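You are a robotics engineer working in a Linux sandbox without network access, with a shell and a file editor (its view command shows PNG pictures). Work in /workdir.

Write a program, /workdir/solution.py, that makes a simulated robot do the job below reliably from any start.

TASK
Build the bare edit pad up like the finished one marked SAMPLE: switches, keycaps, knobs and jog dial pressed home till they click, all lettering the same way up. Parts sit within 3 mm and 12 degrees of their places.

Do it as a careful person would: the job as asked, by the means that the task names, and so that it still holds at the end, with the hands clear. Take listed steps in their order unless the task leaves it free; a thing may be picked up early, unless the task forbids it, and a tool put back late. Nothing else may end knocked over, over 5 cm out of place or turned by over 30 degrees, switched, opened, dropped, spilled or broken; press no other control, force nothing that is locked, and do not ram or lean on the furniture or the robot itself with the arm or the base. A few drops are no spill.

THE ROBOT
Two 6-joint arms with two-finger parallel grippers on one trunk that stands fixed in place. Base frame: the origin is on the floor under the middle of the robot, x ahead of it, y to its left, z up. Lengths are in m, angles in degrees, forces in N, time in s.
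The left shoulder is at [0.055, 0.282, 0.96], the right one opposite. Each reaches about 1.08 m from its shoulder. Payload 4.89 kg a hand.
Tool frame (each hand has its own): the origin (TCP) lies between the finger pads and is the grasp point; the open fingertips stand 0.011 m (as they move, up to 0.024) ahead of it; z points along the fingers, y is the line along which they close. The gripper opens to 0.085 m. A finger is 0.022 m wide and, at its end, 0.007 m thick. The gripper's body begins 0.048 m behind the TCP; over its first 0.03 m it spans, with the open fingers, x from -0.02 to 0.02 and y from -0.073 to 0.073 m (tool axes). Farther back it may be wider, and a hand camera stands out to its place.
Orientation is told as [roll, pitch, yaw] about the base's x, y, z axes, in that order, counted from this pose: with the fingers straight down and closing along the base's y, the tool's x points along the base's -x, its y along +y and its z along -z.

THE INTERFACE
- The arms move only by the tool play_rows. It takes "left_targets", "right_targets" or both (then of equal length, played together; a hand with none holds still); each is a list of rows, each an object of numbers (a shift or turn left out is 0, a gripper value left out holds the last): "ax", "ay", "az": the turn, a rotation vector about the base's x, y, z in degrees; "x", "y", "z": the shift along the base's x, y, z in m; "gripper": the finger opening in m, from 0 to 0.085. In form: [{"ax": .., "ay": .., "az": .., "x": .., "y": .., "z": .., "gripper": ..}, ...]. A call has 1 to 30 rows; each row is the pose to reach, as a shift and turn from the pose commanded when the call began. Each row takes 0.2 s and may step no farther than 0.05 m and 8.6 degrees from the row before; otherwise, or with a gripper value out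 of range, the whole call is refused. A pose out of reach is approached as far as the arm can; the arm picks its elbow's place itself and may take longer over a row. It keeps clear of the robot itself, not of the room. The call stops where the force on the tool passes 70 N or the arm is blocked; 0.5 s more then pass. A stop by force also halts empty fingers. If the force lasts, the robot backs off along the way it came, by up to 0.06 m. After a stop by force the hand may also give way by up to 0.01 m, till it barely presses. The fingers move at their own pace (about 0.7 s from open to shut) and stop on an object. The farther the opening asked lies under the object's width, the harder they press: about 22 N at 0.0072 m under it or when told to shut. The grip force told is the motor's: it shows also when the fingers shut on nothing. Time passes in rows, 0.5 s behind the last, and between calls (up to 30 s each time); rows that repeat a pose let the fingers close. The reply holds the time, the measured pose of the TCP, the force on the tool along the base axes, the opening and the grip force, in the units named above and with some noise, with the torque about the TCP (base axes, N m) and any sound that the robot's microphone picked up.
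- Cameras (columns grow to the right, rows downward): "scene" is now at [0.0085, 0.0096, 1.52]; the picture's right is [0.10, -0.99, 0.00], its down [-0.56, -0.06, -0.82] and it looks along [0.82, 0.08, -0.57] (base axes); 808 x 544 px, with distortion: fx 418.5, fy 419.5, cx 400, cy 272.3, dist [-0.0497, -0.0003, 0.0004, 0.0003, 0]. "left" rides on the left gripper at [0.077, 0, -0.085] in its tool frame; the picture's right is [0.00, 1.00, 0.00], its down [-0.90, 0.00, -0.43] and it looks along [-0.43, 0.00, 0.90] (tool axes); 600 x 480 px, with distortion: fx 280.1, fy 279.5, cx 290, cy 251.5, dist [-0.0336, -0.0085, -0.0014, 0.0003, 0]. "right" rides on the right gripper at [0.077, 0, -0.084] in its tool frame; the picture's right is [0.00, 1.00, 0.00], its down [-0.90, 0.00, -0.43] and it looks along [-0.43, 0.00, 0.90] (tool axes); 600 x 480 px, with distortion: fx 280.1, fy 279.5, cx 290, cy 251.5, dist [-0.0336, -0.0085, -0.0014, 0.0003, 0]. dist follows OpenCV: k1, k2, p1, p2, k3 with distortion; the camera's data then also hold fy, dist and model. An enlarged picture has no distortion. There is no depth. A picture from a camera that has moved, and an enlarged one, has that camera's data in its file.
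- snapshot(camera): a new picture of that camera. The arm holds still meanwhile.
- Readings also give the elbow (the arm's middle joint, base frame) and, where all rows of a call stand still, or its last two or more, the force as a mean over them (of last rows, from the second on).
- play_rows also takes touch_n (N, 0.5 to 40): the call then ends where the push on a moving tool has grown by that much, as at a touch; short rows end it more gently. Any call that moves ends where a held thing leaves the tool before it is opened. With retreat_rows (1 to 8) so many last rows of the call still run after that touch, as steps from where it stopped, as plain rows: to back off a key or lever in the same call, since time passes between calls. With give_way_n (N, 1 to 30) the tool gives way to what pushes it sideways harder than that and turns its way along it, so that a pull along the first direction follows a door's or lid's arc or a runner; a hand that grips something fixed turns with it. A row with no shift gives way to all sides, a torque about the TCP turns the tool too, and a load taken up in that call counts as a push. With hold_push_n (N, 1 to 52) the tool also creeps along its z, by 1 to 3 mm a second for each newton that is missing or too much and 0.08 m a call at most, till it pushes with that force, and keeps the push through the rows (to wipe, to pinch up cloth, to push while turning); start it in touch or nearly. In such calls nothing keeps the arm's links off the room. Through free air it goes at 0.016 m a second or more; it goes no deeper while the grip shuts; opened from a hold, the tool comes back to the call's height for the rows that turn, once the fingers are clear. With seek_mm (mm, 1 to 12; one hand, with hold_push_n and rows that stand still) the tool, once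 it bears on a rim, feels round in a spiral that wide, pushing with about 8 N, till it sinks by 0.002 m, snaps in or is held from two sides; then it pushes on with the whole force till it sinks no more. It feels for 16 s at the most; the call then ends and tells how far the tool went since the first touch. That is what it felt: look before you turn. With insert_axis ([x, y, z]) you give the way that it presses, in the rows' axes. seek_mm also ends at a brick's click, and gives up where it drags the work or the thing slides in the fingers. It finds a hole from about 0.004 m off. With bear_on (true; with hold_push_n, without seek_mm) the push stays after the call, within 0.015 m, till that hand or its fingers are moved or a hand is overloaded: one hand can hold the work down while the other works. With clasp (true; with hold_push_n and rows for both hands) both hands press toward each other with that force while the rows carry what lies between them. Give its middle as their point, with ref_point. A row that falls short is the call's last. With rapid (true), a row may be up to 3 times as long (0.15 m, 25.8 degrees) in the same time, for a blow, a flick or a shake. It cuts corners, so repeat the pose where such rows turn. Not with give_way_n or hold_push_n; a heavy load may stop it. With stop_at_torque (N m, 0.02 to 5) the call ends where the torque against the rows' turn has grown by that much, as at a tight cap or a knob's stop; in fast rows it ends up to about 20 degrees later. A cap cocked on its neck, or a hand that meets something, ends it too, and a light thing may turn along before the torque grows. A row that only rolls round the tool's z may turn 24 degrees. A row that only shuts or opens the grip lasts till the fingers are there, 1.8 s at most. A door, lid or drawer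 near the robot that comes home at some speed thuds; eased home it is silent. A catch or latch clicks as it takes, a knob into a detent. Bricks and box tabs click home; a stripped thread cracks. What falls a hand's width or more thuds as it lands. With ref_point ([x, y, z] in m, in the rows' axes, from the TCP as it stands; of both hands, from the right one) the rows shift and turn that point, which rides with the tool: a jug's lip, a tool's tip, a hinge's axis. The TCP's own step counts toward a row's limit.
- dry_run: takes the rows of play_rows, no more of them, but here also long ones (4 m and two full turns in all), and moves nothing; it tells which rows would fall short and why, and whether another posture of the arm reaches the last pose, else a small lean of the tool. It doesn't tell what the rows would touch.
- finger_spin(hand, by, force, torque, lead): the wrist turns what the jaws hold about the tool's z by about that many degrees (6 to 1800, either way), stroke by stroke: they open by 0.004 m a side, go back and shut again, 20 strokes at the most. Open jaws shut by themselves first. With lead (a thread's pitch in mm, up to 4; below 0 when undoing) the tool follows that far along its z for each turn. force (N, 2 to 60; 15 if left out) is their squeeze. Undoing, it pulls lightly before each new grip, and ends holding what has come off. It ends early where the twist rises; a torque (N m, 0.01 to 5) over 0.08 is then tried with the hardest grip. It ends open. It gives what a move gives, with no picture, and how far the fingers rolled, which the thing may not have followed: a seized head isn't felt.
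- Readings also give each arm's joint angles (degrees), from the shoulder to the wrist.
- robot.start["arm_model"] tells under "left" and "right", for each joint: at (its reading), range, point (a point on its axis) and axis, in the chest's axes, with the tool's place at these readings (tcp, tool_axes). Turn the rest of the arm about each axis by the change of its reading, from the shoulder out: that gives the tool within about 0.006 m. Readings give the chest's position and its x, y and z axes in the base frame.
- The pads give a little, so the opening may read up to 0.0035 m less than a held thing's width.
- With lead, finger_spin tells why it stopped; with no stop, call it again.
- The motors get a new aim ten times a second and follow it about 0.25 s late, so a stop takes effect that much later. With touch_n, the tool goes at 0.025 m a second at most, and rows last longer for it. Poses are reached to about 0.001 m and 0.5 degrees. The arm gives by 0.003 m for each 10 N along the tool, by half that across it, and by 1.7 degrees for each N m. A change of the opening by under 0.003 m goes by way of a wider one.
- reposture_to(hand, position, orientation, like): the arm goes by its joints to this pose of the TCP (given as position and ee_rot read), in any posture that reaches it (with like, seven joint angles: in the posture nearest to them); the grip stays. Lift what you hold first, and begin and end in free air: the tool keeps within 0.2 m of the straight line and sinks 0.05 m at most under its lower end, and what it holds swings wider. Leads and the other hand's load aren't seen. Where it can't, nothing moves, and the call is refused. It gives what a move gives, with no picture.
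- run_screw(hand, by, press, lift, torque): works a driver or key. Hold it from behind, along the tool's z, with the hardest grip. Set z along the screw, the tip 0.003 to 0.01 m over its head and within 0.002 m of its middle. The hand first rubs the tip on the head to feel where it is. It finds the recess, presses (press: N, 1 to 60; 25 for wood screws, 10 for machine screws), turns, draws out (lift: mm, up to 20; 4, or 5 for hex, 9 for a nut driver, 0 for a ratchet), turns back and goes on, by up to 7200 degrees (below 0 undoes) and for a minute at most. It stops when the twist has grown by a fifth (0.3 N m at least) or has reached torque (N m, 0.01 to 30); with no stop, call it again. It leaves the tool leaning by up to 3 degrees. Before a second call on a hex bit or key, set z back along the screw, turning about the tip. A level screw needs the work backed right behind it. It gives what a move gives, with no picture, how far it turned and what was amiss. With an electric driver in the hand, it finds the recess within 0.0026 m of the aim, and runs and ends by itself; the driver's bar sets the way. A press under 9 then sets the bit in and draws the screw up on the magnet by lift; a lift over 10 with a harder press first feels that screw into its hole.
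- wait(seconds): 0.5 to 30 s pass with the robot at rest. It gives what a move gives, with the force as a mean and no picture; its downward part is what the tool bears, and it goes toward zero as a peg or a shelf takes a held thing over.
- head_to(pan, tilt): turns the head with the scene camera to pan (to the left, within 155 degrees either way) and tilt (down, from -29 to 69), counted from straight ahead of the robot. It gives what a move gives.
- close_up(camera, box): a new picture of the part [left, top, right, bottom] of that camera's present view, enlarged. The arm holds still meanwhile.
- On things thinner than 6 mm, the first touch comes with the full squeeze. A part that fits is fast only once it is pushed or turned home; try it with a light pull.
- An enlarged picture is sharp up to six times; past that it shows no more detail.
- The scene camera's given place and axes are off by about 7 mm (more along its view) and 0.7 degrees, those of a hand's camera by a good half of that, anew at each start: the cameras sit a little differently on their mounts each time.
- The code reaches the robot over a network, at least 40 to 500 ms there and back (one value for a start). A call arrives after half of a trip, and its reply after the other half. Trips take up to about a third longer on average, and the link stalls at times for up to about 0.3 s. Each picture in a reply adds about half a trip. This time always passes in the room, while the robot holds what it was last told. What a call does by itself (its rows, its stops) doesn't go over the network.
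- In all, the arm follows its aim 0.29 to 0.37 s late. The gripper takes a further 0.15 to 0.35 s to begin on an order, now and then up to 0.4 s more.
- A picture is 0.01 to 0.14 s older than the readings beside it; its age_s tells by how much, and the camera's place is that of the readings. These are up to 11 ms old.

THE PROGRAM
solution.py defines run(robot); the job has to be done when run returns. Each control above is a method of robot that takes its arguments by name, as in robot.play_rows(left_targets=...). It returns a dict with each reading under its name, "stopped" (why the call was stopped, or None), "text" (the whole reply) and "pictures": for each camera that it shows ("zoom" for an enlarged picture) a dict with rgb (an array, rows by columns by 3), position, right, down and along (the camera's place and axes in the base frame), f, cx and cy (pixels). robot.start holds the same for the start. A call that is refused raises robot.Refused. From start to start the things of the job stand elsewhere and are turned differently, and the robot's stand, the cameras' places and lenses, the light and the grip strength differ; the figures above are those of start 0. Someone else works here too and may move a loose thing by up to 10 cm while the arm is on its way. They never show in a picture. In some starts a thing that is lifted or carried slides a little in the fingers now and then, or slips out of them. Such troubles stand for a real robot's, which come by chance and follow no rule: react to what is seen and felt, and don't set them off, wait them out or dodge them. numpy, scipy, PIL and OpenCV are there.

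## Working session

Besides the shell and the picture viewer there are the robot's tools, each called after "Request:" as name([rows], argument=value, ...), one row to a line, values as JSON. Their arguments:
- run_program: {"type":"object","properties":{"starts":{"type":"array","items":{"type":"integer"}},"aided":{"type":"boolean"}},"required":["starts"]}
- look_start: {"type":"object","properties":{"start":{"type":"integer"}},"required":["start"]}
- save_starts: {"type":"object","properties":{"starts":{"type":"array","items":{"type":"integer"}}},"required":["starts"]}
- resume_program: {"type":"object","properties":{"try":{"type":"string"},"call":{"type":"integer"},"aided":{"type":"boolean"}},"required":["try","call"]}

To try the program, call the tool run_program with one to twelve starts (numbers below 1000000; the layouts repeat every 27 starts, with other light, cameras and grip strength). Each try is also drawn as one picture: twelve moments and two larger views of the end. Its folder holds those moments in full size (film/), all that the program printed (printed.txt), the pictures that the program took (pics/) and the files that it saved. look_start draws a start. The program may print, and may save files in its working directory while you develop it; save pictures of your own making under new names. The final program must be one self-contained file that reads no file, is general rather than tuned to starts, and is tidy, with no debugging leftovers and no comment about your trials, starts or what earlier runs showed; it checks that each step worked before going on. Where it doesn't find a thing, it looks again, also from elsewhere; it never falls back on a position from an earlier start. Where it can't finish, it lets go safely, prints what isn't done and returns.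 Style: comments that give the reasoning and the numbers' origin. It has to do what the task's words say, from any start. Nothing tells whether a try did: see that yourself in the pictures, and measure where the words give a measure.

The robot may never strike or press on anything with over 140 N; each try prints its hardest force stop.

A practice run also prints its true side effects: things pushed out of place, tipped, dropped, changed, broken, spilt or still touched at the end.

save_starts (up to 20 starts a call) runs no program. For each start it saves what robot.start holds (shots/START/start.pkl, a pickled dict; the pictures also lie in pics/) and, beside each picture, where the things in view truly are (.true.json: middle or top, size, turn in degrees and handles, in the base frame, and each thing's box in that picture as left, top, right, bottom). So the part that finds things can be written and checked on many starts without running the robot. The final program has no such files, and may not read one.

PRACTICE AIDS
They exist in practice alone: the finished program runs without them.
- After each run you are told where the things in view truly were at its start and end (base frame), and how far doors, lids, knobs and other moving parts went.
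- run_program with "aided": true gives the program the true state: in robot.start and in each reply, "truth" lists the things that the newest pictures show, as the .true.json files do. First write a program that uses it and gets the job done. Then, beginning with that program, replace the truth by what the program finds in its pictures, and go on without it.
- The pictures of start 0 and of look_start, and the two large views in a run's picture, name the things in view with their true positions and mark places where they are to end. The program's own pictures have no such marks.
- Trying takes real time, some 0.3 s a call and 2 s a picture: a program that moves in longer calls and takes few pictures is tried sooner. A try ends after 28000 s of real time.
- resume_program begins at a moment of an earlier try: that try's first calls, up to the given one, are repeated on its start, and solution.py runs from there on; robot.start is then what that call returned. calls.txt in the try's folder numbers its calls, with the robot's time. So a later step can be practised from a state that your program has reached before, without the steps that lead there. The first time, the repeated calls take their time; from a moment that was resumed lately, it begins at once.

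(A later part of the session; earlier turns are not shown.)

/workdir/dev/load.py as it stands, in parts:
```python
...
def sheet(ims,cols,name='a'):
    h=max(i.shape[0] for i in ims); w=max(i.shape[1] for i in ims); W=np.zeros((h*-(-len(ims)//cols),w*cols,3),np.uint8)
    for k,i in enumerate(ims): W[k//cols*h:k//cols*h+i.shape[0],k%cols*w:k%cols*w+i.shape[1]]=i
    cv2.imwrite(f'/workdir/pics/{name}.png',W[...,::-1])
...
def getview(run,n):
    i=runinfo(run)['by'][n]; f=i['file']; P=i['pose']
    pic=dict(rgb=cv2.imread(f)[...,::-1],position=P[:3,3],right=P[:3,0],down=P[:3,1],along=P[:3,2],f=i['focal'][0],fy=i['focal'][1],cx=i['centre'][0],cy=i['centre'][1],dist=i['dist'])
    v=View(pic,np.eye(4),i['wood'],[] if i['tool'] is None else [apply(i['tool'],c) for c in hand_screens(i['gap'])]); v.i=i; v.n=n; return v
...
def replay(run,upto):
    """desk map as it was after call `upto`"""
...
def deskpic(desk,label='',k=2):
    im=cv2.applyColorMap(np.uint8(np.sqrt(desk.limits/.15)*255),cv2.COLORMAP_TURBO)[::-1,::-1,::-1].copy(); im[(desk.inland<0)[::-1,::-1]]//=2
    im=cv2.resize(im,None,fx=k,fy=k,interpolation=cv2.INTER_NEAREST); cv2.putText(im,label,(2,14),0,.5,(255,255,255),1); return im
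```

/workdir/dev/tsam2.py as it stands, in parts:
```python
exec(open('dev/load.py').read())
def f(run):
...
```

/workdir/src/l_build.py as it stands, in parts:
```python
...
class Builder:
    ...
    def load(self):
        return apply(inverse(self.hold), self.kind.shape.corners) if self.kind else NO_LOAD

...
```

Request:
run_program(starts=[0,2,3,4,16,19,10])

```text
start 0: the program ran to its end; ended at 986 s after 761 calls; force stops 0; side effects: none; picture: runs/015_start0/film.png
truly, at the start (base frame, m): bare edit pad middle [0.795, 0.15, 0.798], turned -90.0 degrees; key switch middle [0.829, 0.489, 0.787], turned -5.0 degrees; rec keycap middle [0.679, 0.133, 0.786], turned 155.0 degrees; key switch middle [0.835, 0.379, 0.787], turned 89.0 degrees; play keycap middle [0.693, -0.094, 0.786], turned 108.0 degrees; key switch middle [0.699, 0.108, 0.787], turned 127.0 degrees; stop keycap middle [0.762, -0.159, 0.786], turned 39.0 degrees; key switch middle [0.684, 0.231, 0.787], turned -164.0 degrees; loop keycap middle [0.706, -0.017, 0.786], turned -3.0 degrees; key switch middle [0.865, 0.505, 0.787], turned -91.0 degrees; undo keycap middle [0.897, 0.077, 0.786], turned -148.0 degrees; key switch middle [0.834, 0.44, 0.787], turned -120.0 degrees; mark keycap middle [0.882, 0.121, 0.786], turned -71.0 degrees; key switch middle [0.698, 0.038, 0.787], turned -173.0 degrees; solo keycap middle [0.669, -0.046, 0.786], turned 162.0 degrees; key switch middle [0.68, 0.176, 0.787], turned 45.0 degrees
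truly, at the end (base frame, m): bare edit pad middle [0.794, 0.15, 0.798], turned -90.0 degrees; rec keycap middle [0.774, 0.224, 0.817], turned -90.0 degrees; key switch middle [0.774, 0.224, 0.807], turned 90.0 degrees; play keycap middle [0.774, 0.201, 0.817], turned -90.0 degrees; stop keycap middle [0.774, 0.178, 0.817], turned -91.0 degrees; key switch middle [0.814, 0.224, 0.807], turned 180.0 degrees; loop keycap middle [0.774, 0.155, 0.817], turned -90.0 degrees; undo keycap middle [0.814, 0.224, 0.817], turned -90.0 degrees; mark keycap middle [0.814, 0.201, 0.817], turned -89.0 degrees; solo keycap middle [0.814, 0.178, 0.817], turned -90.0 degrees; save keycap middle [0.814, 0.155, 0.817], turned -91.0 degrees; small pad knob middle [0.823, 0.076, 0.814], turned 106.0 degrees; small pad knob middle [0.823, 0.114, 0.814], turned 52.0 degrees; jog dial middle [0.777, 0.095, 0.814], turned -105.0 degrees; a two piano key middle [0.536, -0.567, 0.67], turned to -0.0 degrees (shut 0.0, open 3.0); g two piano key middle [0.536, -0.542, 0.67], turned to -0.0 degrees (shut 0.0, open 3.0)
truly, parts that move: a two piano key turns from 0 (shut) to 3 (open) degrees: -0 at the start, -0 to -0 on the way, -0 at the end; g two piano key turns from 0 (shut) to 3 (open) degrees: -0 at the start, -0 to -0 on the way, -0 at the end
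The pad is built up.

start 2: the program ran to its end; ended at 1919 s after 1306 calls; force stops 0; side effects: none; picture: runs/015_start2/film.png
truly, at the start (base frame, m): bare edit pad middle [0.795, 0.0, 0.798], turned -90.0 degrees; key switch middle [0.756, 0.119, 0.788], turned 13.0 degrees; rec keycap middle [0.746, -0.156, 0.786], turned -84.0 degrees; key switch middle [0.685, 0.066, 0.787], turned -51.0 degrees; play keycap middle [0.792, -0.429, 0.786], turned 119.0 degrees; key switch middle [0.679, 0.114, 0.787], turned 7.0 degrees; stop keycap middle [0.69, -0.31, 0.786], turned 156.0 degrees; key switch middle [0.67, 0.257, 0.787], turned -91.0 degrees; loop keycap middle [0.695, -0.149, 0.786], turned -147.0 degrees; key switch middle [0.878, -0.018, 0.787], turned -56.0 degrees; undo keycap middle [0.741, -0.34, 0.786], turned 57.0 degrees; key switch middle [0.881, 0.366, 0.787], turned -37.0 degrees; mark keycap middle [0.706, -0.075, 0.786], turned 120.0 degrees; key switch middle [0.884, 0.226, 0.787], turned 43.0 degrees; solo keycap middle [0.719, -0.2, 0.786], turned -77.0 degrees; key switch middle [0.825, 0.283, 0.787], turned -3.0 degrees
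truly, at the end (base frame, m): bare edit pad middle [0.795, 0.0, 0.798], turned -90.0 degrees; key switch middle [0.756, 0.119, 0.788], turned 13.0 degrees; rec keycap middle [0.775, 0.074, 0.817], turned -90.0 degrees; key switch middle [0.815, 0.074, 0.807], turned -89.0 degrees; play keycap middle [0.775, 0.051, 0.817], turned -90.0 degrees; key switch middle [0.775, 0.051, 0.807], turned 91.0 degrees; stop keycap middle [0.775, 0.028, 0.817], turned -90.0 degrees; key switch middle [0.775, 0.028, 0.807], turned -179.0 degrees; loop keycap middle [0.695, -0.149, 0.786], turned -147.0 degrees; key switch middle [0.815, 0.005, 0.807], turned 0.0 degrees; undo keycap middle [0.815, 0.074, 0.817], turned -91.0 degrees; key switch middle [0.775, 0.074, 0.807], turned -89.0 degrees; mark keycap middle [0.815, 0.051, 0.817], turned -90.0 degrees; key switch middle [0.815, 0.028, 0.807], turned 91.0 degrees; solo keycap middle [0.815, 0.028, 0.817], turned -90.0 degrees; key switch middle [0.815, 0.051, 0.807], turned -89.0 degrees
Not done: switch, yellow keycap

start 3: the program ran to its end; ended at 1376 s after 1114 calls; force stops 0; side effects: none; picture: runs/015_start3/film.png
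truly, at the start (base frame, m): bare edit pad middle [0.895, 0.2, 0.798], turned -90.0 degrees; key switch middle [0.786, 0.513, 0.787], turned -167.0 degrees; rec keycap middle [0.984, 0.224, 0.786], turned 61.0 degrees; key switch middle [0.976, 0.522, 0.787], turned -121.0 degrees; play keycap middle [0.829, 0.015, 0.786], turned 125.0 degrees; key switch middle [0.778, 0.151, 0.787], turned 29.0 degrees; stop keycap middle [0.838, -0.074, 0.786], turned -148.0 degrees; key switch middle [0.939, 0.373, 0.787], turned -118.0 degrees; loop keycap middle [0.78, 0.014, 0.786], turned -36.0 degrees; key switch middle [0.906, 0.323, 0.787], turned -165.0 degrees; undo keycap middle [0.769, -0.027, 0.786], turned 78.0 degrees; key switch middle [0.926, 0.414, 0.787], turned 180.0 degrees; mark keycap middle [0.887, -0.167, 0.786], turned 50.0 degrees; key switch middle [0.773, 0.437, 0.787], turned 36.0 degrees; solo keycap middle [0.816, 0.153, 0.786], turned -158.0 degrees; key switch middle [0.974, 0.338, 0.787], turned 176.0 degrees
truly, at the end (base frame, m): bare edit pad middle [0.895, 0.2, 0.798], turned -90.0 degrees; key switch middle [0.93, 0.452, 0.788], turned 0.0 degrees; rec keycap middle [0.875, 0.274, 0.817], turned -90.0 degrees; play keycap middle [0.875, 0.251, 0.817], turned -90.0 degrees; key switch middle [0.875, 0.274, 0.807], turned 0.0 degrees; stop keycap middle [0.875, 0.228, 0.817], turned -90.0 degrees; loop keycap middle [0.78, 0.014, 0.786], turned -36.0 degrees; undo keycap middle [0.915, 0.274, 0.817], turned -91.0 degrees; mark keycap middle [0.915, 0.251, 0.817], turned -90.0 degrees; solo keycap middle [0.915, 0.228, 0.817], turned -90.0 degrees; key switch middle [0.915, 0.274, 0.807], turned 179.0 degrees; save keycap middle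 [0.915, 0.205, 0.817], turned -90.0 degrees; small pad knob middle [0.924, 0.126, 0.814], turned 171.0 degrees; small pad knob middle [0.924, 0.164, 0.814], turned -19.0 degrees; jog dial middle [0.878, 0.145, 0.814], turned 68.0 degrees; b two piano key middle [0.637, -0.542, 0.67], turned to -0.0 degrees (shut 0.0, open 3.0)
truly, parts that move: b two piano key turns from 0 (shut) to 3 (open) degrees: -0 at the start, -0 to -0 on the way, -0 at the end
Not done: switch, yellow keycap

start 4: the program ran to its end; ended at 1157 s after 930 calls; force stops 0; side effects: none; picture: runs/015_start4/film.png
truly, at the start (base frame, m): bare edit pad middle [0.845, 0.05, 0.798], turned -90.0 degrees; key switch middle [0.763, 0.009, 0.787], turned 78.0 degrees; rec keycap middle [0.935, 0.017, 0.786], turned 0.0 degrees; play keycap middle [0.925, -0.027, 0.786], turned -137.0 degrees; key switch middle [0.718, 0.065, 0.787], turned 32.0 degrees; stop keycap middle [0.795, -0.27, 0.786], turned 174.0 degrees; key switch middle [0.937, 0.417, 0.787], turned -150.0 degrees; loop keycap middle [0.924, 0.181, 0.786], turned 33.0 degrees; key switch middle [0.769, 0.147, 0.787], turned 138.0 degrees; undo keycap middle [0.936, -0.372, 0.786], turned -16.0 degrees; key switch middle [0.828, 0.398, 0.787], turned 88.0 degrees; mark keycap middle [0.766, 0.068, 0.786], turned 133.0 degrees; key switch middle [0.892, 0.247, 0.787], turned -105.0 degrees; solo keycap middle [0.738, 0.119, 0.786], turned 75.0 degrees; key switch middle [0.769, -0.065, 0.787], turned 168.0 degrees; save keycap middle [0.792, -0.142, 0.786], turned -147.0 degrees
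truly, at the end (base frame, m): bare edit pad middle [0.844, 0.05, 0.798], turned -90.0 degrees; rec keycap middle [0.824, 0.124, 0.817], turned -89.0 degrees; play keycap middle [0.824, 0.101, 0.817], turned -88.0 degrees; key switch middle [0.824, 0.055, 0.807], turned 1.0 degrees; stop keycap middle [0.824, 0.078, 0.817], turned -90.0 degrees; key switch middle [0.864, 0.078, 0.807], turned -89.0 degrees; loop keycap middle [0.824, 0.055, 0.817], turned -88.0 degrees; key switch middle [0.864, 0.101, 0.807], turned -179.0 degrees; undo keycap middle [0.864, 0.124, 0.817], turned -88.0 degrees; key switch middle [0.824, 0.078, 0.807], turned 1.0 degrees; mark keycap middle [0.864, 0.101, 0.817], turned -89.0 degrees; key switch middle [0.824, 0.101, 0.807], turned -179.0 degrees; solo keycap middle [0.864, 0.078, 0.817], turned -88.0 degrees; key switch middle [0.864, 0.055, 0.807], turned 92.0 degrees; save keycap middle [0.864, 0.055, 0.817], turned -88.0 degrees; small pad knob middle [0.873, -0.024, 0.814], turned 120.0 degrees
truly, parts that move: d two piano key turns from 0 (shut) to 3 (open) degrees: -0 at the start, -0 to -0 on the way, -0 at the end; c two piano key turns from 0 (shut) to 3 (open) degrees: -0 at the start, -0 to -0 on the way, -0 at the end
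The pad is built up.

start 16: the program ran to its end; ended at 1077 s after 901 calls; force stops 0; side effects: none; picture: runs/015_start16/film.png
truly, at the start (base frame, m): bare edit pad middle [0.846, 0.189, 0.798], turned -89.0 degrees; key switch middle [0.734, 0.509, 0.787], turned -145.0 degrees; rec keycap middle [0.708, 0.101, 0.786], turned 71.0 degrees; key switch middle [0.692, 0.051, 0.787], turned 159.0 degrees; play keycap middle [0.748, -0.232, 0.786], turned 78.0 degrees; key switch middle [0.826, 0.498, 0.787], turned 8.0 degrees; stop keycap middle [0.785, 0.063, 0.786], turned 48.0 degrees; key switch middle [0.748, 0.277, 0.787], turned -137.0 degrees; loop keycap middle [0.683, 0.253, 0.786], turned 93.0 degrees; key switch middle [0.751, 0.121, 0.787], turned 141.0 degrees; undo keycap middle [0.711, -0.186, 0.786], turned 108.0 degrees; key switch middle [0.71, 0.583, 0.787], turned 42.0 degrees; mark keycap middle [0.73, -0.058, 0.786], turned -84.0 degrees; key switch middle [0.83, 0.334, 0.787], turned -56.0 degrees; solo keycap middle [0.747, 0.181, 0.786], turned 14.0 degrees; key switch middle [0.672, 0.165, 0.787], turned -128.0 degrees
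truly, at the end (base frame, m): bare edit pad middle [0.846, 0.187, 0.798], turned -90.0 degrees; key switch middle [0.826, 0.261, 0.807], turned 180.0 degrees; rec keycap middle [0.826, 0.261, 0.817], turned -90.0 degrees; key switch middle [0.866, 0.192, 0.807], turned 90.0 degrees; play keycap middle [0.826, 0.238, 0.817], turned -90.0 degrees; stop keycap middle [0.826, 0.215, 0.817], turned -90.0 degrees; loop keycap middle [0.826, 0.192, 0.817], turned -90.0 degrees; key switch middle [0.866, 0.261, 0.807], turned 180.0 degrees; undo keycap middle [0.866, 0.261, 0.817], turned -90.0 degrees; mark keycap middle [0.866, 0.238, 0.817], turned -91.0 degrees; key switch middle [0.866, 0.238, 0.807], turned 0.0 degrees; solo keycap middle [0.866, 0.215, 0.817], turned -90.0 degrees; key switch middle [0.866, 0.215, 0.807], turned 180.0 degrees; save keycap middle [0.866, 0.192, 0.817], turned -91.0 degrees; small pad knob middle [0.875, 0.113, 0.814], turned 95.0 degrees; small pad knob middle [0.875, 0.151, 0.814], turned -102.0 degrees
The pad is built up.

start 19: the program ran to its end; ended at 1256 s after 818 calls; force stops 0; side effects: none; picture: runs/015_start19/film.png
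truly, at the start (base frame, m): bare edit pad middle [0.862, 0.0, 0.798], turned 55.0 degrees; key switch middle [0.87, 0.355, 0.787], turned -24.0 degrees; rec keycap middle [0.865, -0.172, 0.786], turned -77.0 degrees; key switch middle [0.948, 0.382, 0.787], turned 4.0 degrees; play keycap middle [0.826, -0.382, 0.786], turned 85.0 degrees; key switch middle [0.847, 0.309, 0.787], turned -133.0 degrees; stop keycap middle [0.824, -0.177, 0.786], turned -139.0 degrees; key switch middle [0.995, 0.043, 0.787], turned -149.0 degrees; loop keycap middle [0.799, -0.138, 0.786], turned -80.0 degrees; key switch middle [0.799, 0.309, 0.787], turned 100.0 degrees; undo keycap middle [0.86, -0.294, 0.786], turned -92.0 degrees; key switch middle [0.921, 0.201, 0.787], turned 95.0 degrees; mark keycap middle [0.822, -0.291, 0.786], turned -19.0 degrees; key switch middle [0.991, -0.056, 0.787], turned 112.0 degrees; solo keycap middle [0.782, -0.207, 0.786], turned 91.0 degrees; key switch middle [0.778, 0.179, 0.787], turned 171.0 degrees
truly, at the end (base frame, m): bare edit pad middle [0.861, 0.0, 0.798], turned 56.0 degrees; key switch middle [0.849, -0.053, 0.807], turned -34.0 degrees; rec keycap middle [0.836, -0.072, 0.817], turned 56.0 degrees; key switch middle [0.836, -0.072, 0.807], turned -34.0 degrees; play keycap middle [0.849, -0.053, 0.817], turned 55.0 degrees; key switch middle [0.842, 0.007, 0.807], turned -124.0 degrees; stop keycap middle [0.862, -0.034, 0.817], turned 56.0 degrees; key switch middle [0.829, -0.012, 0.807], turned -34.0 degrees; loop keycap middle [0.875, -0.015, 0.817], turned 55.0 degrees; key switch middle [0.862, -0.034, 0.807], turned 146.0 degrees; undo keycap middle [0.803, -0.05, 0.817], turned 55.0 degrees; key switch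 middle [0.816, -0.031, 0.807], turned 56.0 degrees; mark keycap middle [0.816, -0.031, 0.817], turned 55.0 degrees; key switch middle [0.803, -0.05, 0.807], turned 145.0 degrees; solo keycap middle [0.829, -0.012, 0.817], turned 55.0 degrees; key switch middle [0.875, -0.015, 0.807], turned 147.0 degrees
The pad is built up.

start 10: the program ran to its end; ended at 1240 s after 1022 calls; force stops 0; side effects: none; picture: runs/015_start10/film.png
truly, at the start (base frame, m): bare edit pad middle [0.895, 0.15, 0.798], turned -90.0 degrees; key switch middle [0.947, 0.379, 0.787], turned -162.0 degrees; rec keycap middle [0.796, 0.168, 0.786], turned -174.0 degrees; key switch middle [0.824, 0.265, 0.787], turned -40.0 degrees; play keycap middle [0.831, 0.007, 0.786], turned 130.0 degrees; stop keycap middle [0.875, -0.13, 0.786], turned -87.0 degrees; key switch middle [0.779, 0.05, 0.787], turned 12.0 degrees; loop keycap middle [0.997, 0.254, 0.786], turned -118.0 degrees; key switch middle [0.804, 0.49, 0.787], turned 141.0 degrees; undo keycap middle [0.984, -0.245, 0.786], turned 163.0 degrees; key switch middle [0.78, 0.223, 0.787], turned 83.0 degrees; mark keycap middle [0.926, -0.271, 0.786], turned 5.0 degrees; key switch middle [0.99, 0.168, 0.787], turned 120.0 degrees; solo keycap middle [0.817, -0.037, 0.786], turned -31.0 degrees; key switch middle [0.811, 0.129, 0.787], turned -106.0 degrees; save keycap middle [0.986, 0.069, 0.786], turned 61.0 degrees
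truly, at the end (base frame, m): bare edit pad middle [0.895, 0.15, 0.798], turned -90.0 degrees; key switch middle [0.915, 0.201, 0.807], turned -90.0 degrees; rec keycap middle [0.875, 0.224, 0.817], turned -90.0 degrees; key switch middle [0.875, 0.178, 0.807], turned 0.0 degrees; play keycap middle [0.875, 0.201, 0.817], turned -90.0 degrees; key switch middle [0.875, 0.224, 0.807], turned 0.0 degrees; stop keycap middle [0.875, 0.178, 0.817], turned -90.0 degrees; key switch middle [0.915, 0.178, 0.807], turned 90.0 degrees; loop keycap middle [0.875, 0.155, 0.817], turned -90.0 degrees; key switch middle [0.915, 0.155, 0.807], turned 180.0 degrees; undo keycap middle [0.915, 0.224, 0.817], turned -90.0 degrees; key switch middle [0.875, 0.201, 0.807], turned 0.0 degrees; mark keycap middle [0.915, 0.201, 0.817], turned -90.0 degrees; key switch middle [0.875, 0.155, 0.807], turned 180.0 degrees; solo keycap middle [0.915, 0.178, 0.817], turned -90.0 degrees; key switch middle [0.915, 0.224, 0.807], turned -90.0 degrees
The pad is built up.
```

```bash
cd /workdir; for s in 2 3; do echo == $s; awk '/SEAT 6 /{f=1} f{print} /SEAT 7 /{exit}' runs/015_start$s/log.txt | grep -v settle | cut -c1-170; done; tail -qn1 runs/015*/log.txt
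```

```text
== 2
 308   452 SEAT 6 switch True
 312   456   nothing switch [672.3 255.  788.2]
 320   466   id switch [316, 320] [ 690.3 -309.   787.6] -> black keycap q 0.98 [ 690.3 -309.7  780.2] yaw 155.7 tilt 0.0 cpu 2.0 0.97 0.08 0.75 0.06
 320   466   nothing switch [ 693.3 -312.   788.2]
 328   477   id switch [324, 328] [712.8  25.5 787.6] -> white keycap q 0.94 [706.5  24.4 780.2] yaw 1.1 tilt 0.0 cpu 1.4 0.96 0.11 0.86 0.13
 328   477   nothing switch [711.3  24.  788.2]
 336   488   id switch [332, 336] [757.8 118.5 796.6] -> switch q 0.81 [763.  120.6 788. ] yaw -166.7 tilt 90.0 cpu 1.6
 336   488   grasp switch cost 21.2 left DESK slant 40 lean 50 stretch 0.536 roll 27 clash 14.3 cpu 0.1
 342   503    ! play_rows stopped in row 1 (left hand): the force on the tool changed by as much []
 342   503 MISHAP the fingers met something
 351   513   id switch [347, 351] [755.8 118.9 787.6] -> switch q 0.82 [763.7 121.1 788. ] yaw -166.4 tilt 90.0 cpu 2.3
 351   513   grasp switch cost 21.6 left DESK slant 40 lean 50 stretch 0.537 roll 27 clash 14.8 cpu 0.1
 357   525    ! play_rows stopped in row 1 (left hand): the force on the tool changed by as much []
 357   525 MISHAP the fingers met something
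 366   535   id switch [362, 366] [756.5 119.4 787.6] -> switch q 0.81 [763.7 121.2 788. ] yaw -166.0 tilt 90.0 cpu 1.4
 366   535   grasp switch cost 21.2 left DESK slant 45 lean 45 stretch 0.532 roll 27 clash 14.5 cpu 0.0
 374   548    ! play_rows stopped in row 1 (left hand): the force on the tool changed by as much []
 374   548 MISHAP the fingers met something
 383   558   id switch [379, 383] [759.5 119.4 790.6] -> switch q 0.80 [763.7 121.  788. ] yaw -166.0 tilt 90.0 cpu 2.3
 383   558   grasp switch cost 21.5 left DESK slant 35 lean 55 stretch 0.545 roll 29 clash 14.7 cpu 0.1
 391   574    ! play_rows stopped in row 1 (left hand): the force on the tool changed by as much []
 391   574 MISHAP the fingers met something
 400   584   id switch [396, 400] [756.5 119.2 787.6] -> switch q 0.84 [763.7 121.1 788. ] yaw -166.5 tilt 90.0 cpu 1.9
 400   584   grasp switch cost 21.6 left DESK slant 40 lean 50 stretch 0.537 roll 27 clash 14.8 cpu 0.1
 406   595    ! play_rows stopped in row 1 (left hand): the force on the tool changed by as much []
 406   595 MISHAP the fingers met something
 415   605   id switch [411, 415] [755.  117.8 787.6] -> switch q 0.84 [763.6 121.  788. ] yaw -166.5 tilt 90.0 cpu 2.0
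 415   605   grasp switch cost 22.0 left DESK slant 35 lean 55 stretch 0.545 roll 28 clash 15.1 cpu 0.1
 421   616    ! play_rows stopped in row 1 (left hand): the force on the tool changed by as much []
 421   616 MISHAP the fingers met something
 430   627   id switch [426, 430] [756.4 119.3 787.6] -> switch q 0.83 [763.6 121.  788. ] yaw -166.3 tilt 90.0 cpu 1.9
 430   627   grasp switch cost 22.0 left DESK slant 35 lean 55 stretch 0.545 roll 28 clash 15.1 cpu 0.1
 436   638    ! play_rows stopped in row 1 (left hand): the force on the tool changed by as much []
 436   638 MISHAP the fingers met something
 445   648   id switch [441, 445] [756.4 119.3 787.6] -> switch q 0.81 [763.7 120.9 788. ] yaw -166.8 tilt 90.0 cpu 2.0
 445   648   grasp switch cost 22.0 left DESK slant 35 lean 55 stretch 0.544 roll 28 clash 15.1 cpu 0.1
 453   662    ! play_rows stopped in row 1 (left hand): the force on the tool changed by as much []
 453   662 MISHAP the fingers met something
 462   672   id switch [458, 462] [756.5 119.2 787.6] -> switch q 0.82 [763.6 121.  788. ] yaw -166.6 tilt 90.0 cpu 2.0
 462   672   grasp switch cost 22.0 left DESK slant 35 lean 55 stretch 0.544 roll 28 clash 15.1 cpu 0.1
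 468   683    ! play_rows stopped in row 1 (left hand): the force on the tool changed by as much []
 468   683 MISHAP the fingers met something
 477   694   id switch [473, 477] [756.5 119.3 787.6] -> switch q 0.82 [763.6 120.9 788. ] yaw -166.4 tilt 90.0 cpu 1.9
 477   694   grasp switch cost 21.5 left DESK slant 35 lean 55 stretch 0.545 roll 28 clash 14.7 cpu 0.1
 484   706    ! play_rows stopped in row 1 (left hand): the force on the tool changed by as much []
 484   706 MISHAP the fingers met something
 485   707 SEAT 7 switch False
== 3
 312   394 SEAT 6 switch True
 320   402   id switch [316, 320] [837.2 -73.8 787.3] -> black keycap q 0.90 [838.  -73.9 779.9] yaw -148.2 tilt 0.0 cpu 1.8 0.94 0.04 0.76 0.06
 320   402   nothing switch [840.2 -73.8 787.9]
 324   408   nothing switch [924.2 358.2 787.9]
 332   415   id switch [328, 332] [786.2 512.7 790.3] -> switch q 0.87 [781.2 511.7 792.7] yaw -167.3 tilt 141.0 cpu 1.9
 332   415   grasp switch cost 12.4 left DESK slant 25 lean 116 stretch 0.743 roll -4 clash 0.0 cpu 0.0
 342   432   picked switch gap 15.5
 346   440   set down [930.6 452.3 788.6]
 354   447   id switch [350, 354] [927.6 450.8 787.3] -> switch q 0.84 [922.1 452.  787.7] yaw 0.9 tilt 90.0 cpu 2.4
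 354   447 MISHAP it is out of reach
 363   458   id switch [359, 363] [925.  453.7 799.3] -> switch q 0.80 [922.  452.  787.7] yaw -0.6 tilt 90.0 cpu 2.6
 363   458 MISHAP it is out of reach
 372   469   id switch [368, 372] [927.9 452.  787.3] -> switch q 0.79 [922.1 452.2 787.7] yaw -0.8 tilt 90.0 cpu 2.4
 372   469 MISHAP it is out of reach
 381   481   id switch [377, 381] [929.5 452.1 787.3] -> switch q 0.80 [922.3 452.2 787.7] yaw -0.6 tilt 90.0 cpu 2.5
 381   481 MISHAP it is out of reach
 390   492   id switch [386, 390] [929.7 452.1 787.3] -> switch q 0.85 [922.2 452.  787.7] yaw 0.7 tilt 90.0 cpu 2.4
 390   492 MISHAP it is out of reach
 399   502   id switch [395, 399] [929.6 452.1 787.3] -> switch q 0.86 [922.1 452.  787.7] yaw 0.3 tilt 90.0 cpu 2.6
 399   502 MISHAP it is out of reach
 408   515   id switch [404, 408] [929.5 452.  787.3] -> switch q 0.81 [922.2 452.3 787.7] yaw -0.8 tilt 90.0 cpu 2.3
 408   515 MISHAP it is out of reach
 417   525   id switch [413, 417] [929.6 452.2 787.3] -> switch q 0.84 [922.1 451.9 787.7] yaw 0.8 tilt 90.0 cpu 2.4
 417   525 MISHAP it is out of reach
 426   537   id switch [422, 426] [929.5 452.  787.3] -> switch q 0.82 [922.3 452.5 787.7] yaw -0.9 tilt 90.0 cpu 2.3
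 426   537 MISHAP it is out of reach
 427   541 SEAT 7 switch False
 761   986 END pad [794.  149.6 804.4] yaw -90.2 tilt 0.0 real 784 cpu 67
1022  1240 END pad [894.3 149.7 804.1] yaw -90.0 tilt 0.0 real 974 cpu 92
 901  1077 END pad [846.1 186.8 803.6] yaw -90.1 tilt 0.0 real 879 cpu 89
 818  1255 END pad [860.3   0.  804.4] yaw 55.8 tilt 0.0 real 925 cpu 81
1306  1918 END pad [794.6  -0.2 804.6] yaw -89.6 tilt 0.0 real 1372 cpu 203
1114  1376 END pad [895.2 199.5 804.3] yaw -90.3 tilt 0.0 real 1131 cpu 181
 930  1157 END pad [844.3  50.  804.2] yaw -88.4 tilt 0.0 real 920 cpu 90
```

```bash
cd /workdir && cat > dev/odd.sh <<'E'
#!/bin/sh
# unusual events of runs
for f in /workdir/runs/$1*/log.txt; do echo "== $f  nothing: $(grep -c nothing $f) setdowns: $(grep -c 'set down' $f) surveys: $(grep -c survey $f)"; grep -E "MISHAP|False|push_home|Traceback|  ! " $f | grep -vE "it sank and bears again.*snap|the force on the tool changed" | cut -c1-${2:-150}; done
E
chmod +x dev/odd.sh; dev/odd.sh 015
```

```text
== /workdir/runs/015_start0/log.txt  nothing: 5 setdowns: 0 surveys: 2
== /workdir/runs/015_start10/log.txt  nothing: 10 setdowns: 7 surveys: 2
  95   124 MISHAP it is no longer where it was
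 297   362 MISHAP the fingers met something
 312   378 MISHAP the fingers met something
 642   800   push_home white keycap True
 830  1024 MISHAP it has slid in the fingers
== /workdir/runs/015_start16/log.txt  nothing: 10 setdowns: 4 surveys: 2
 221   258   press switch False end [ 1.6 -2.2  0.5] ): it sank and bears again, or is held from two
 229   266     pad 229 False 0.30 moved [0. 0. 0.] 0.00 cpu 0.4
 229   266     pad 229 False 0.30 moved [0. 0. 0.] 0.00 cpu 8.3
 238   293   push_home switch True
 290   356 MISHAP it is no longer where it was
== /workdir/runs/015_start19/log.txt  nothing: 9 setdowns: 4 surveys: 2
 445   695   push_home blue keycap True
== /workdir/runs/015_start2/log.txt  nothing: 16 setdowns: 0 surveys: 2
  95   140 MISHAP it is no longer where it was
 342   503 MISHAP the fingers met something
 357   525 MISHAP the fingers met something
 374   548 MISHAP the fingers met something
 391   574 MISHAP the fingers met something
 406   595 MISHAP the fingers met something
 421   616 MISHAP the fingers met something
 436   638 MISHAP the fingers met something
 453   662 MISHAP the fingers met something
 468   683 MISHAP the fingers met something
 484   706 MISHAP the fingers met something
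 485   707 SEAT 7 switch False
 884  1282 MISHAP the fingers met something
 899  1303 MISHAP the fingers met something
 916  1331 MISHAP the fingers met something
 933  1356 MISHAP the fingers met something
 949  1380 MISHAP the fingers met something
 964  1402 MISHAP the fingers met something
 978  1422 MISHAP the fingers met something
 994  1449 MISHAP the fingers met something
1011  1475 MISHAP the fingers met something
1027  1497 MISHAP the fingers met something
1028  1498 SEAT 7 switch False
1084  1577 MISHAP the fingers met something
1116  1628 MISHAP the fingers met something
1132  1654 MISHAP the fingers met something
1148  1681 MISHAP the fingers met something
1165  1704 MISHAP the fingers met something
1180  1729 MISHAP the fingers met something
1195  1755 MISHAP the fingers met something
1228  1809 MISHAP the fingers met something
1244  1836 MISHAP the fingers met something
1261  1861 MISHAP the fingers met something
1262  1862 SEAT 7 switch False
1304  1912   push_home jog dial True
== /workdir/runs/015_start3/log.txt  nothing: 12 setdowns: 3 surveys: 2
 159   203 MISHAP it is no longer where it was
 354   447 MISHAP it is out of reach
 363   458 MISHAP it is out of reach
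 372   469 MISHAP it is out of reach
 381   481 MISHAP it is out of reach
 390   492 MISHAP it is out of reach
 399   502 MISHAP it is out of reach
 408   515 MISHAP it is out of reach
 417   525 MISHAP it is out of reach
 426   537 MISHAP it is out of reach
 427   541 SEAT 7 switch False
 870  1100 MISHAP it is out of reach
 879  1112 MISHAP it is out of reach
 888  1122 MISHAP it is out of reach
 897  1133 MISHAP it is out of reach
 906  1143 MISHAP it is out of reach
 915  1155 MISHAP it is out of reach
 924  1165 MISHAP it is out of reach
 933  1176 MISHAP it is out of reach
 942  1186 MISHAP it is out of reach
 951  1198 MISHAP it is out of reach
 952  1202 SEAT 7 switch False
 997  1242 MISHAP it is out of reach
1006  1252 MISHAP it is out of reach
1015  1263 MISHAP it is out of reach
1024  1274 MISHAP it is out of reach
1033  1285 MISHAP it is out of reach
1042  1295 MISHAP it is out of reach
1051  1306 MISHAP it is out of reach
1060  1317 MISHAP it is out of reach
1069  1328 MISHAP it is out of reach
1078  1338 MISHAP it is out of reach
1079  1342 SEAT 7 switch False
== /workdir/runs/015_start4/log.txt  nothing: 15 setdowns: 3 surveys: 3
 136   177 MISHAP it is no longer where it was
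```

```bash
cd /workdir && export OMP_NUM_THREADS=1 && sed -n '/^ 336 /,/^ 351 /p' runs/015_start2/log.txt | cut -c1-170; grep -E "^ *(338|339|340|341|342)\b" runs/015_start2/calls.txt | cut -c1-400; cat > dev/t.py <<'E'
exec(open('dev/load.py').read())
run='015_start2'
ims=[getview(run,n).rgb for n in (331,332,336,339)]
for n,d in replay(run,336): pass
sheet(ims+[deskpic(d,'',6)[400:880,700:1300]],3)
E
python dev/t.py && echo ok
```

```text
 336   488   id switch [332, 336] [757.8 118.5 796.6] -> switch q 0.81 [763.  120.6 788. ] yaw -166.7 tilt 90.0 cpu 1.6
 336   488   grasp switch cost 21.2 left DESK slant 40 lean 50 stretch 0.536 roll 27 clash 14.3 cpu 0.1
 341   501     settle [ 0.6  0.7 -1.4] -> [-0.6 -0.2 -0.2] 1 rot [0.2 0.2 0.2]
 342   503    ! play_rows stopped in row 1 (left hand): the force on the tool changed by as much []
 342   503 MISHAP the fingers met something
 351   513   id switch [347, 351] [755.8 118.9 787.6] -> switch q 0.82 [763.7 121.1 788. ] yaw -166.4 tilt 90.0 cpu 2.3
338 498.8 s wait
339 499.1 s close_up
340 500.3 s play_rows
341 501.4 s play_rows
342 502.8 s play_rows
ok
```

View /workdir/pics/a.png

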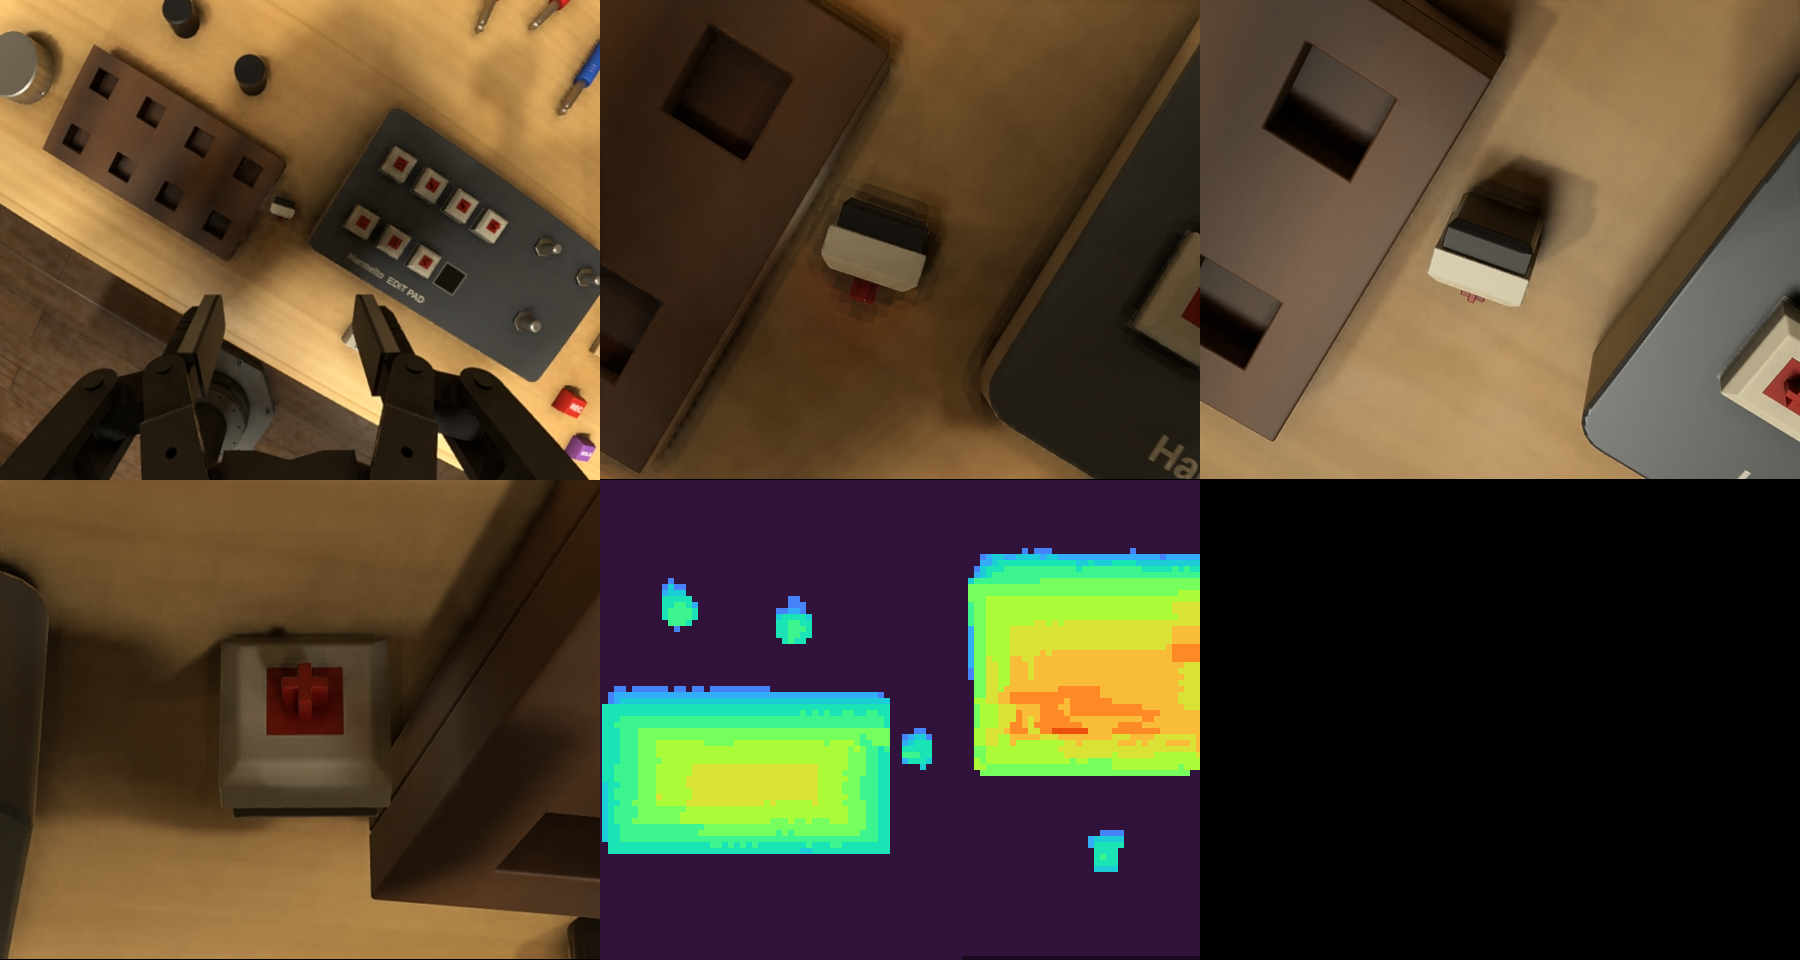

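```bash
cd /workdir && sed -n '/^ 28[0-9] /,/^ 345 /p' runs/015_start10/log.txt | head -40| cut -c1-170; echo; grep -E "^ (62[0-9]|63[0-9]|64[0-2]|82[0-9]|83[0-9]) " runs/015_start10/log.txt | cut -c1-170; echo; grep -E "^ (20[5-9]|21[0-9]|22[0-9]|23[0-9]) " runs/015_start16/log.txt | cut -c1-170; echo; grep -E "^ (42[0-9]|43[0-9]|44[0-5]) " runs/015_start19/log.txt | cut -c1-170; echo; tail -n 8 runs/015_start2/log.txt | cut -c1-170
```

```text
 281   339   id switch [277, 281] [ 875.4 -129.1  790.1] -> black keycap q 0.94 [ 874.9 -129.9  779.7] yaw -87.4 tilt 0.0 cpu 1.8 0.96 0.05 0.80 0.05
 281   339   nothing switch [ 876.9 -129.1  787.7]
 289   348   id switch [285, 289] [822.9 263.9 790.1] -> switch q 0.83 [823.6 264.7 779.7] yaw 49.3 tilt 0.0 cpu 1.6
 289   348   grasp switch cost 1.2 left seat slant 3 lean 3 stretch 0.680 roll 50 clash 0.9 cpu 0.0
 296   361     settle [ 1.2 -0.3  0.5] -> [ 0.5  0.  -0.5] 3 rot [-0.3  0.1 -0.2]
 297   362    ! play_rows stopped in row 1 (left hand): the force on the tool changed by as much []
 297   362 MISHAP the fingers met something
 306   370   id switch [302, 306] [823.6 264.7 787.1] -> switch q 0.87 [823.6 264.7 779.7] yaw 49.5 tilt 0.0 cpu 1.6
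 306   370   grasp switch cost 1.2 left seat slant 3 lean 3 stretch 0.680 roll 50 clash 0.9 cpu 0.0
 311   377     settle [-0.3  3.2  0.7] -> [ 0.3  0.5 -0.2] 1 rot [ 0.1 -0.2  0.1]
 312   378    ! play_rows stopped in row 1 (left hand): the force on the tool changed by as much []
 312   378 MISHAP the fingers met something
 321   386   id switch [317, 321] [823.6 264.7 787.1] -> switch q 0.87 [823.7 264.5 779.7] yaw 49.5 tilt 0.0 cpu 1.5
 321   386   grasp switch cost 1.2 left seat slant 3 lean 3 stretch 0.681 roll 50 clash 0.9 cpu 0.0
 327   394     settle [-2.   0.1 -0.8] -> [-0.  -0.6  0. ] 2 rot [ 0.1  0.2 -0. ]
 330   397     settle [ 1.3 -0.6  1.5] -> [-0.1  0.3 -0.5] 2 rot [ 0.1  0.2 -0. ]
 332   399   picked switch gap 15.7
 335   402     pad 335 True 0.68 moved [ 0.2 -0.2  0. ] -0.10 cpu 0.2
 337   406     settle [-1.2 -0.3 -1. ] -> [-0.3 -0.3  0. ] 1 rot [ 0. -0.  0.]
 339   407     held switch 339 0.77 0.77 [0. 0. 0.] gap 15.7
 339   407     pad 339 True 0.83 moved [-0.1  0.3  0. ] 0.00 cpu 0.0
 343   411     settle [-0.3 -0.7  0.1] -> [0.6 0.6 0.1] 3 rot [ 0. -0.  0.]
 344   413    ! play_rows stopped in row 9 (left hand): it sank and bears again, or is held from ['heard: snap']
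 344   413   press switch True end [-0.4  0.1  0.2] : it sank and bears again, or is held from two 
 348   417   home switch True 348 q 0.86 [-0.4  0.   0. ] yaw 0.3 tilt 0.0
 348   417 SEAT 6 switch True
 352   420   nothing switch [822.9 260.9 787.7]
 360   427   id switch [356, 360] [ 876.9 -130.6  787.1] -> black keycap q 0.91 [ 875.  -129.8  779.7] yaw -85.5 tilt 0.0 cpu 2.2 0.96 0.07 0.79 0.04
 360   427   nothing switch [ 876.9 -129.1  787.7]
 368   438   nothing switch [984.9  71.9 787.7]
 376   445   id switch [372, 376] [968.4 214.4 787.1] -> switch q 0.84 [968.1 214.1 779.7] yaw 30.1 tilt 0.0 cpu 1.7
 376   445   grasp switch cost 5.7 left seat slant 9 lean 9 stretch 0.797 roll 36 clash 1.5 cpu 0.0
 376   445   grasp switch cost 5.0 left DESK slant 15 lean 15 stretch 0.778 roll 36 clash 1.2 cpu 0.1
 381   454     settle [2.5 0.5 0.8] -> [ 0.4  0.4 -0.5] 1 rot [-0.2 -0.1 -0.1]
 385   458     settle [-0.8 -0.1 -1. ] -> [-0.   0.1  0. ] 3 rot [-0.2 -0.1 -0.1]
 387   460   picked switch gap 15.4
 389   465    ! play_rows stopped in row 1 (left hand): the force on the tool changed by as much []
 391   467   set down [932.1 379.7 787.2]
 399   474   id switch [395, 399] [932.1 379.7 787.1] -> switch q 0.85 [932.  379.6 779.7] yaw 30.0 tilt 0.0 cpu 1.5
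 399   474   grasp switch cost 0.1 left seat slant 0 lean 0 stretch 0.768 roll 24 clash 0.0 cpu 0.0

 621   775     pad 621 True 0.69 moved [-0.2 -0.   0. ] -0.11 cpu 0.2
 623   778     settle [-1.8 -0.3 -1. ] -> [ 0.3 -0.1 -0.7] 1 rot [ 0.1 -0.2 -0.2]
 625   779     held white keycap 625 0.28 0.77 [-0.7 -0.6 -0. ] gap 17.6
 625   779     pad 625 True 0.77 moved [ 0.4 -0.   0. ] 0.10 cpu 0.1
 627   781     settle [ 0.8  0.4 -0.8] -> [-0.4  0.4  0.5] 1 rot [ 0.1 -0.2 -0.3]
 628   783    ! play_rows stopped in row 8 (left hand): it sank and bears again, or is held from ['heard: snap']
 628   783   press white keycap True end [-0.5  0.9  1.5] : it sank and bears again, or is held from two 
 636   791     pad 636 True 0.73 moved [-0.7 -0.   0. ] -0.15 cpu 0.2
 640   797     settle [ 1.3 -0.3  0.1] -> [-0.6  0.4 -0.4] 3 rot [ 0.   0.1 -0.2]
 641   799    ! play_rows stopped in row 7 (left hand): the force on the tool changed by as much []
 642   800   push_home white keycap True
 642   800   home white keycap True 632 q 0.89 [-0.3  0.5  0. ] yaw -0.5 tilt 0.0
 642   800 SEAT 11 white keycap True
 820  1013     settle [ 0.  -0.1  0.7] -> [ 0.  -0.1  0.7] 0 rot [-0.1 -0.  -0.2]
 822  1015   picked yellow keycap gap 18.0
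 825  1019     pad 825 True 0.74 moved [ 0.5 -0.3  0. ] -0.39 cpu 0.6
 828  1023     settle [0.4 1.5 1.4] -> [ 0.3 -0.1  0.3] 2 rot [ 0.1 -0.1 -0.2]
 830  1024 MISHAP it has slid in the fingers
 830  1024     held yellow keycap 830 0.45 0.45 [0. 0. 0.] gap 17.6
 835  1032   set down [847.3  22.7 785.3]
 839  1035   nothing yellow keycap [874.6 155.  804.1]

 206   234     settle [ 2.  -2.1  0.9] -> [-0.8 -0.6 -0.9] 3 rot [-0.3  0.   0.2]
 208   236     settle [-0.8 -0.1 -0.4] -> [-0.1  0.3 -0.6] 1 rot [-0.3  0.   0.2]
 210   239   picked switch gap 15.7
 213   242     pad 213 True 0.74 moved [-0.5  0.5  0. ] -0.23 cpu 0.2
 216   246     settle [-1.5 -0.9 -0.6] -> [0.2 0.3 0.1] 2 rot [-0.1  0.1 -0.2]
 218   247     held switch 218 0.79 0.79 [0. 0. 0.] gap 15.7
 218   247     pad 218 True 0.76 moved [ 0.6 -0.5  0. ] 0.36 cpu 0.1
 220   249     settle [0.  0.9 0.1] -> [0.3 0.1 0.4] 1 rot [-0.1  0.1 -0. ]
 221   258   press switch False end [ 1.6 -2.2  0.5] ): it sank and bears again, or is held from two
 229   266     pad 229 False 0.30 moved [0. 0. 0.] 0.00 cpu 0.4
 229   266     pad 229 False 0.30 moved [0. 0. 0.] 0.00 cpu 8.3
 232   277     pad 232 True 0.73 moved [ 0.5 -1.2  0. ] -0.64 cpu 0.4
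 236   289     settle [-3.3  0.9  0.8] -> [ 0.1 -0.7  0.2] 3 rot [ 0.2 -0.3 -0.3]
 237   292    ! play_rows stopped in row 8 (left hand): the force on the tool changed by as much ['heard: snap']
 238   293   push_home switch True
 238   293   home switch True 225 q 0.90 [0.8 0.6 0. ] yaw 0.5 tilt 0.0
 238   293 SEAT 4 switch True

 420   656     settle [-0.7 -0.9  0.2] -> [-0.5 -0.5  0.1] 3 rot [ 0.   0.1 -0. ]
 422   659   picked blue keycap gap 17.0
 425   666     pad 425 True 0.71 moved [ 0.2 -0.2  0. ] -0.33 cpu 0.2
 426   669     settle [-0.2 -0.1 -0.1] -> [-0.2 -0.1 -0.1] 0 rot [ 0.   0.  -0.3]
 428   670     held blue keycap 428 0.12 0.73 [0.9 0.8 0. ] gap 17.0
 428   670     pad 428 True 0.78 moved [-0.5 -0.3  0. ] 0.06 cpu 0.2
 430   673     settle [ 0.5 -1.   0. ] -> [0.5 0.1 0.1] 1 rot [ 0.   0.  -0.4]
 431   675    ! play_rows stopped in row 8 (right hand): it sank and bears again, or is held fro ['heard: snap']
 431   675   press blue keycap True end [ 0.4 -0.5  2. ] ): it sank and bears again, or is held from two
 439   684     pad 439 True 0.67 moved [-0.1  0.4  0. ] 0.02 cpu 0.2
 443   691     settle [ 0.6 -0.4 -0.5] -> [ 0.7 -0.5 -0.3] 3 rot [ 0.1 -0.1 -0.1]
 444   694    ! play_rows stopped in row 7 (right hand): the force on the tool changed by as muc []
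 445   695   push_home blue keycap True
 445   695   home blue keycap True 435 q 0.98 [-0.1  0.1  0. ] yaw -0.1 tilt 0.0
 445   695 SEAT 8 blue keycap True

1289  1891   home knob True 1289 q 0.83 [ 0.4 -0.8  0. ] yaw 5.2 tilt 0.0
1292  1894   home knob True 1292 q 0.85 [ 0.2 -0.9  0. ] yaw 0.1 tilt 0.0
1299  1903     pad 1299 True 0.78 moved [-0.6 -0.   0. ] -0.09 cpu 0.3
1302  1908     settle [-1.8  0.3  1.1] -> [0.2 0.1 0.1] 2 rot [0.1 0.  0.2]
1303  1911    ! play_rows stopped in row 10 (left hand): the force on the tool changed by as muc []
1304  1912   push_home jog dial True
1304  1912   home jog dial True 1295 q 0.54 [0.3 0.  0. ] yaw -4.4 tilt 0.0
1306  1918 END pad [794.6  -0.2 804.6] yaw -89.6 tilt 0.0 real 1372 cpu 203
```

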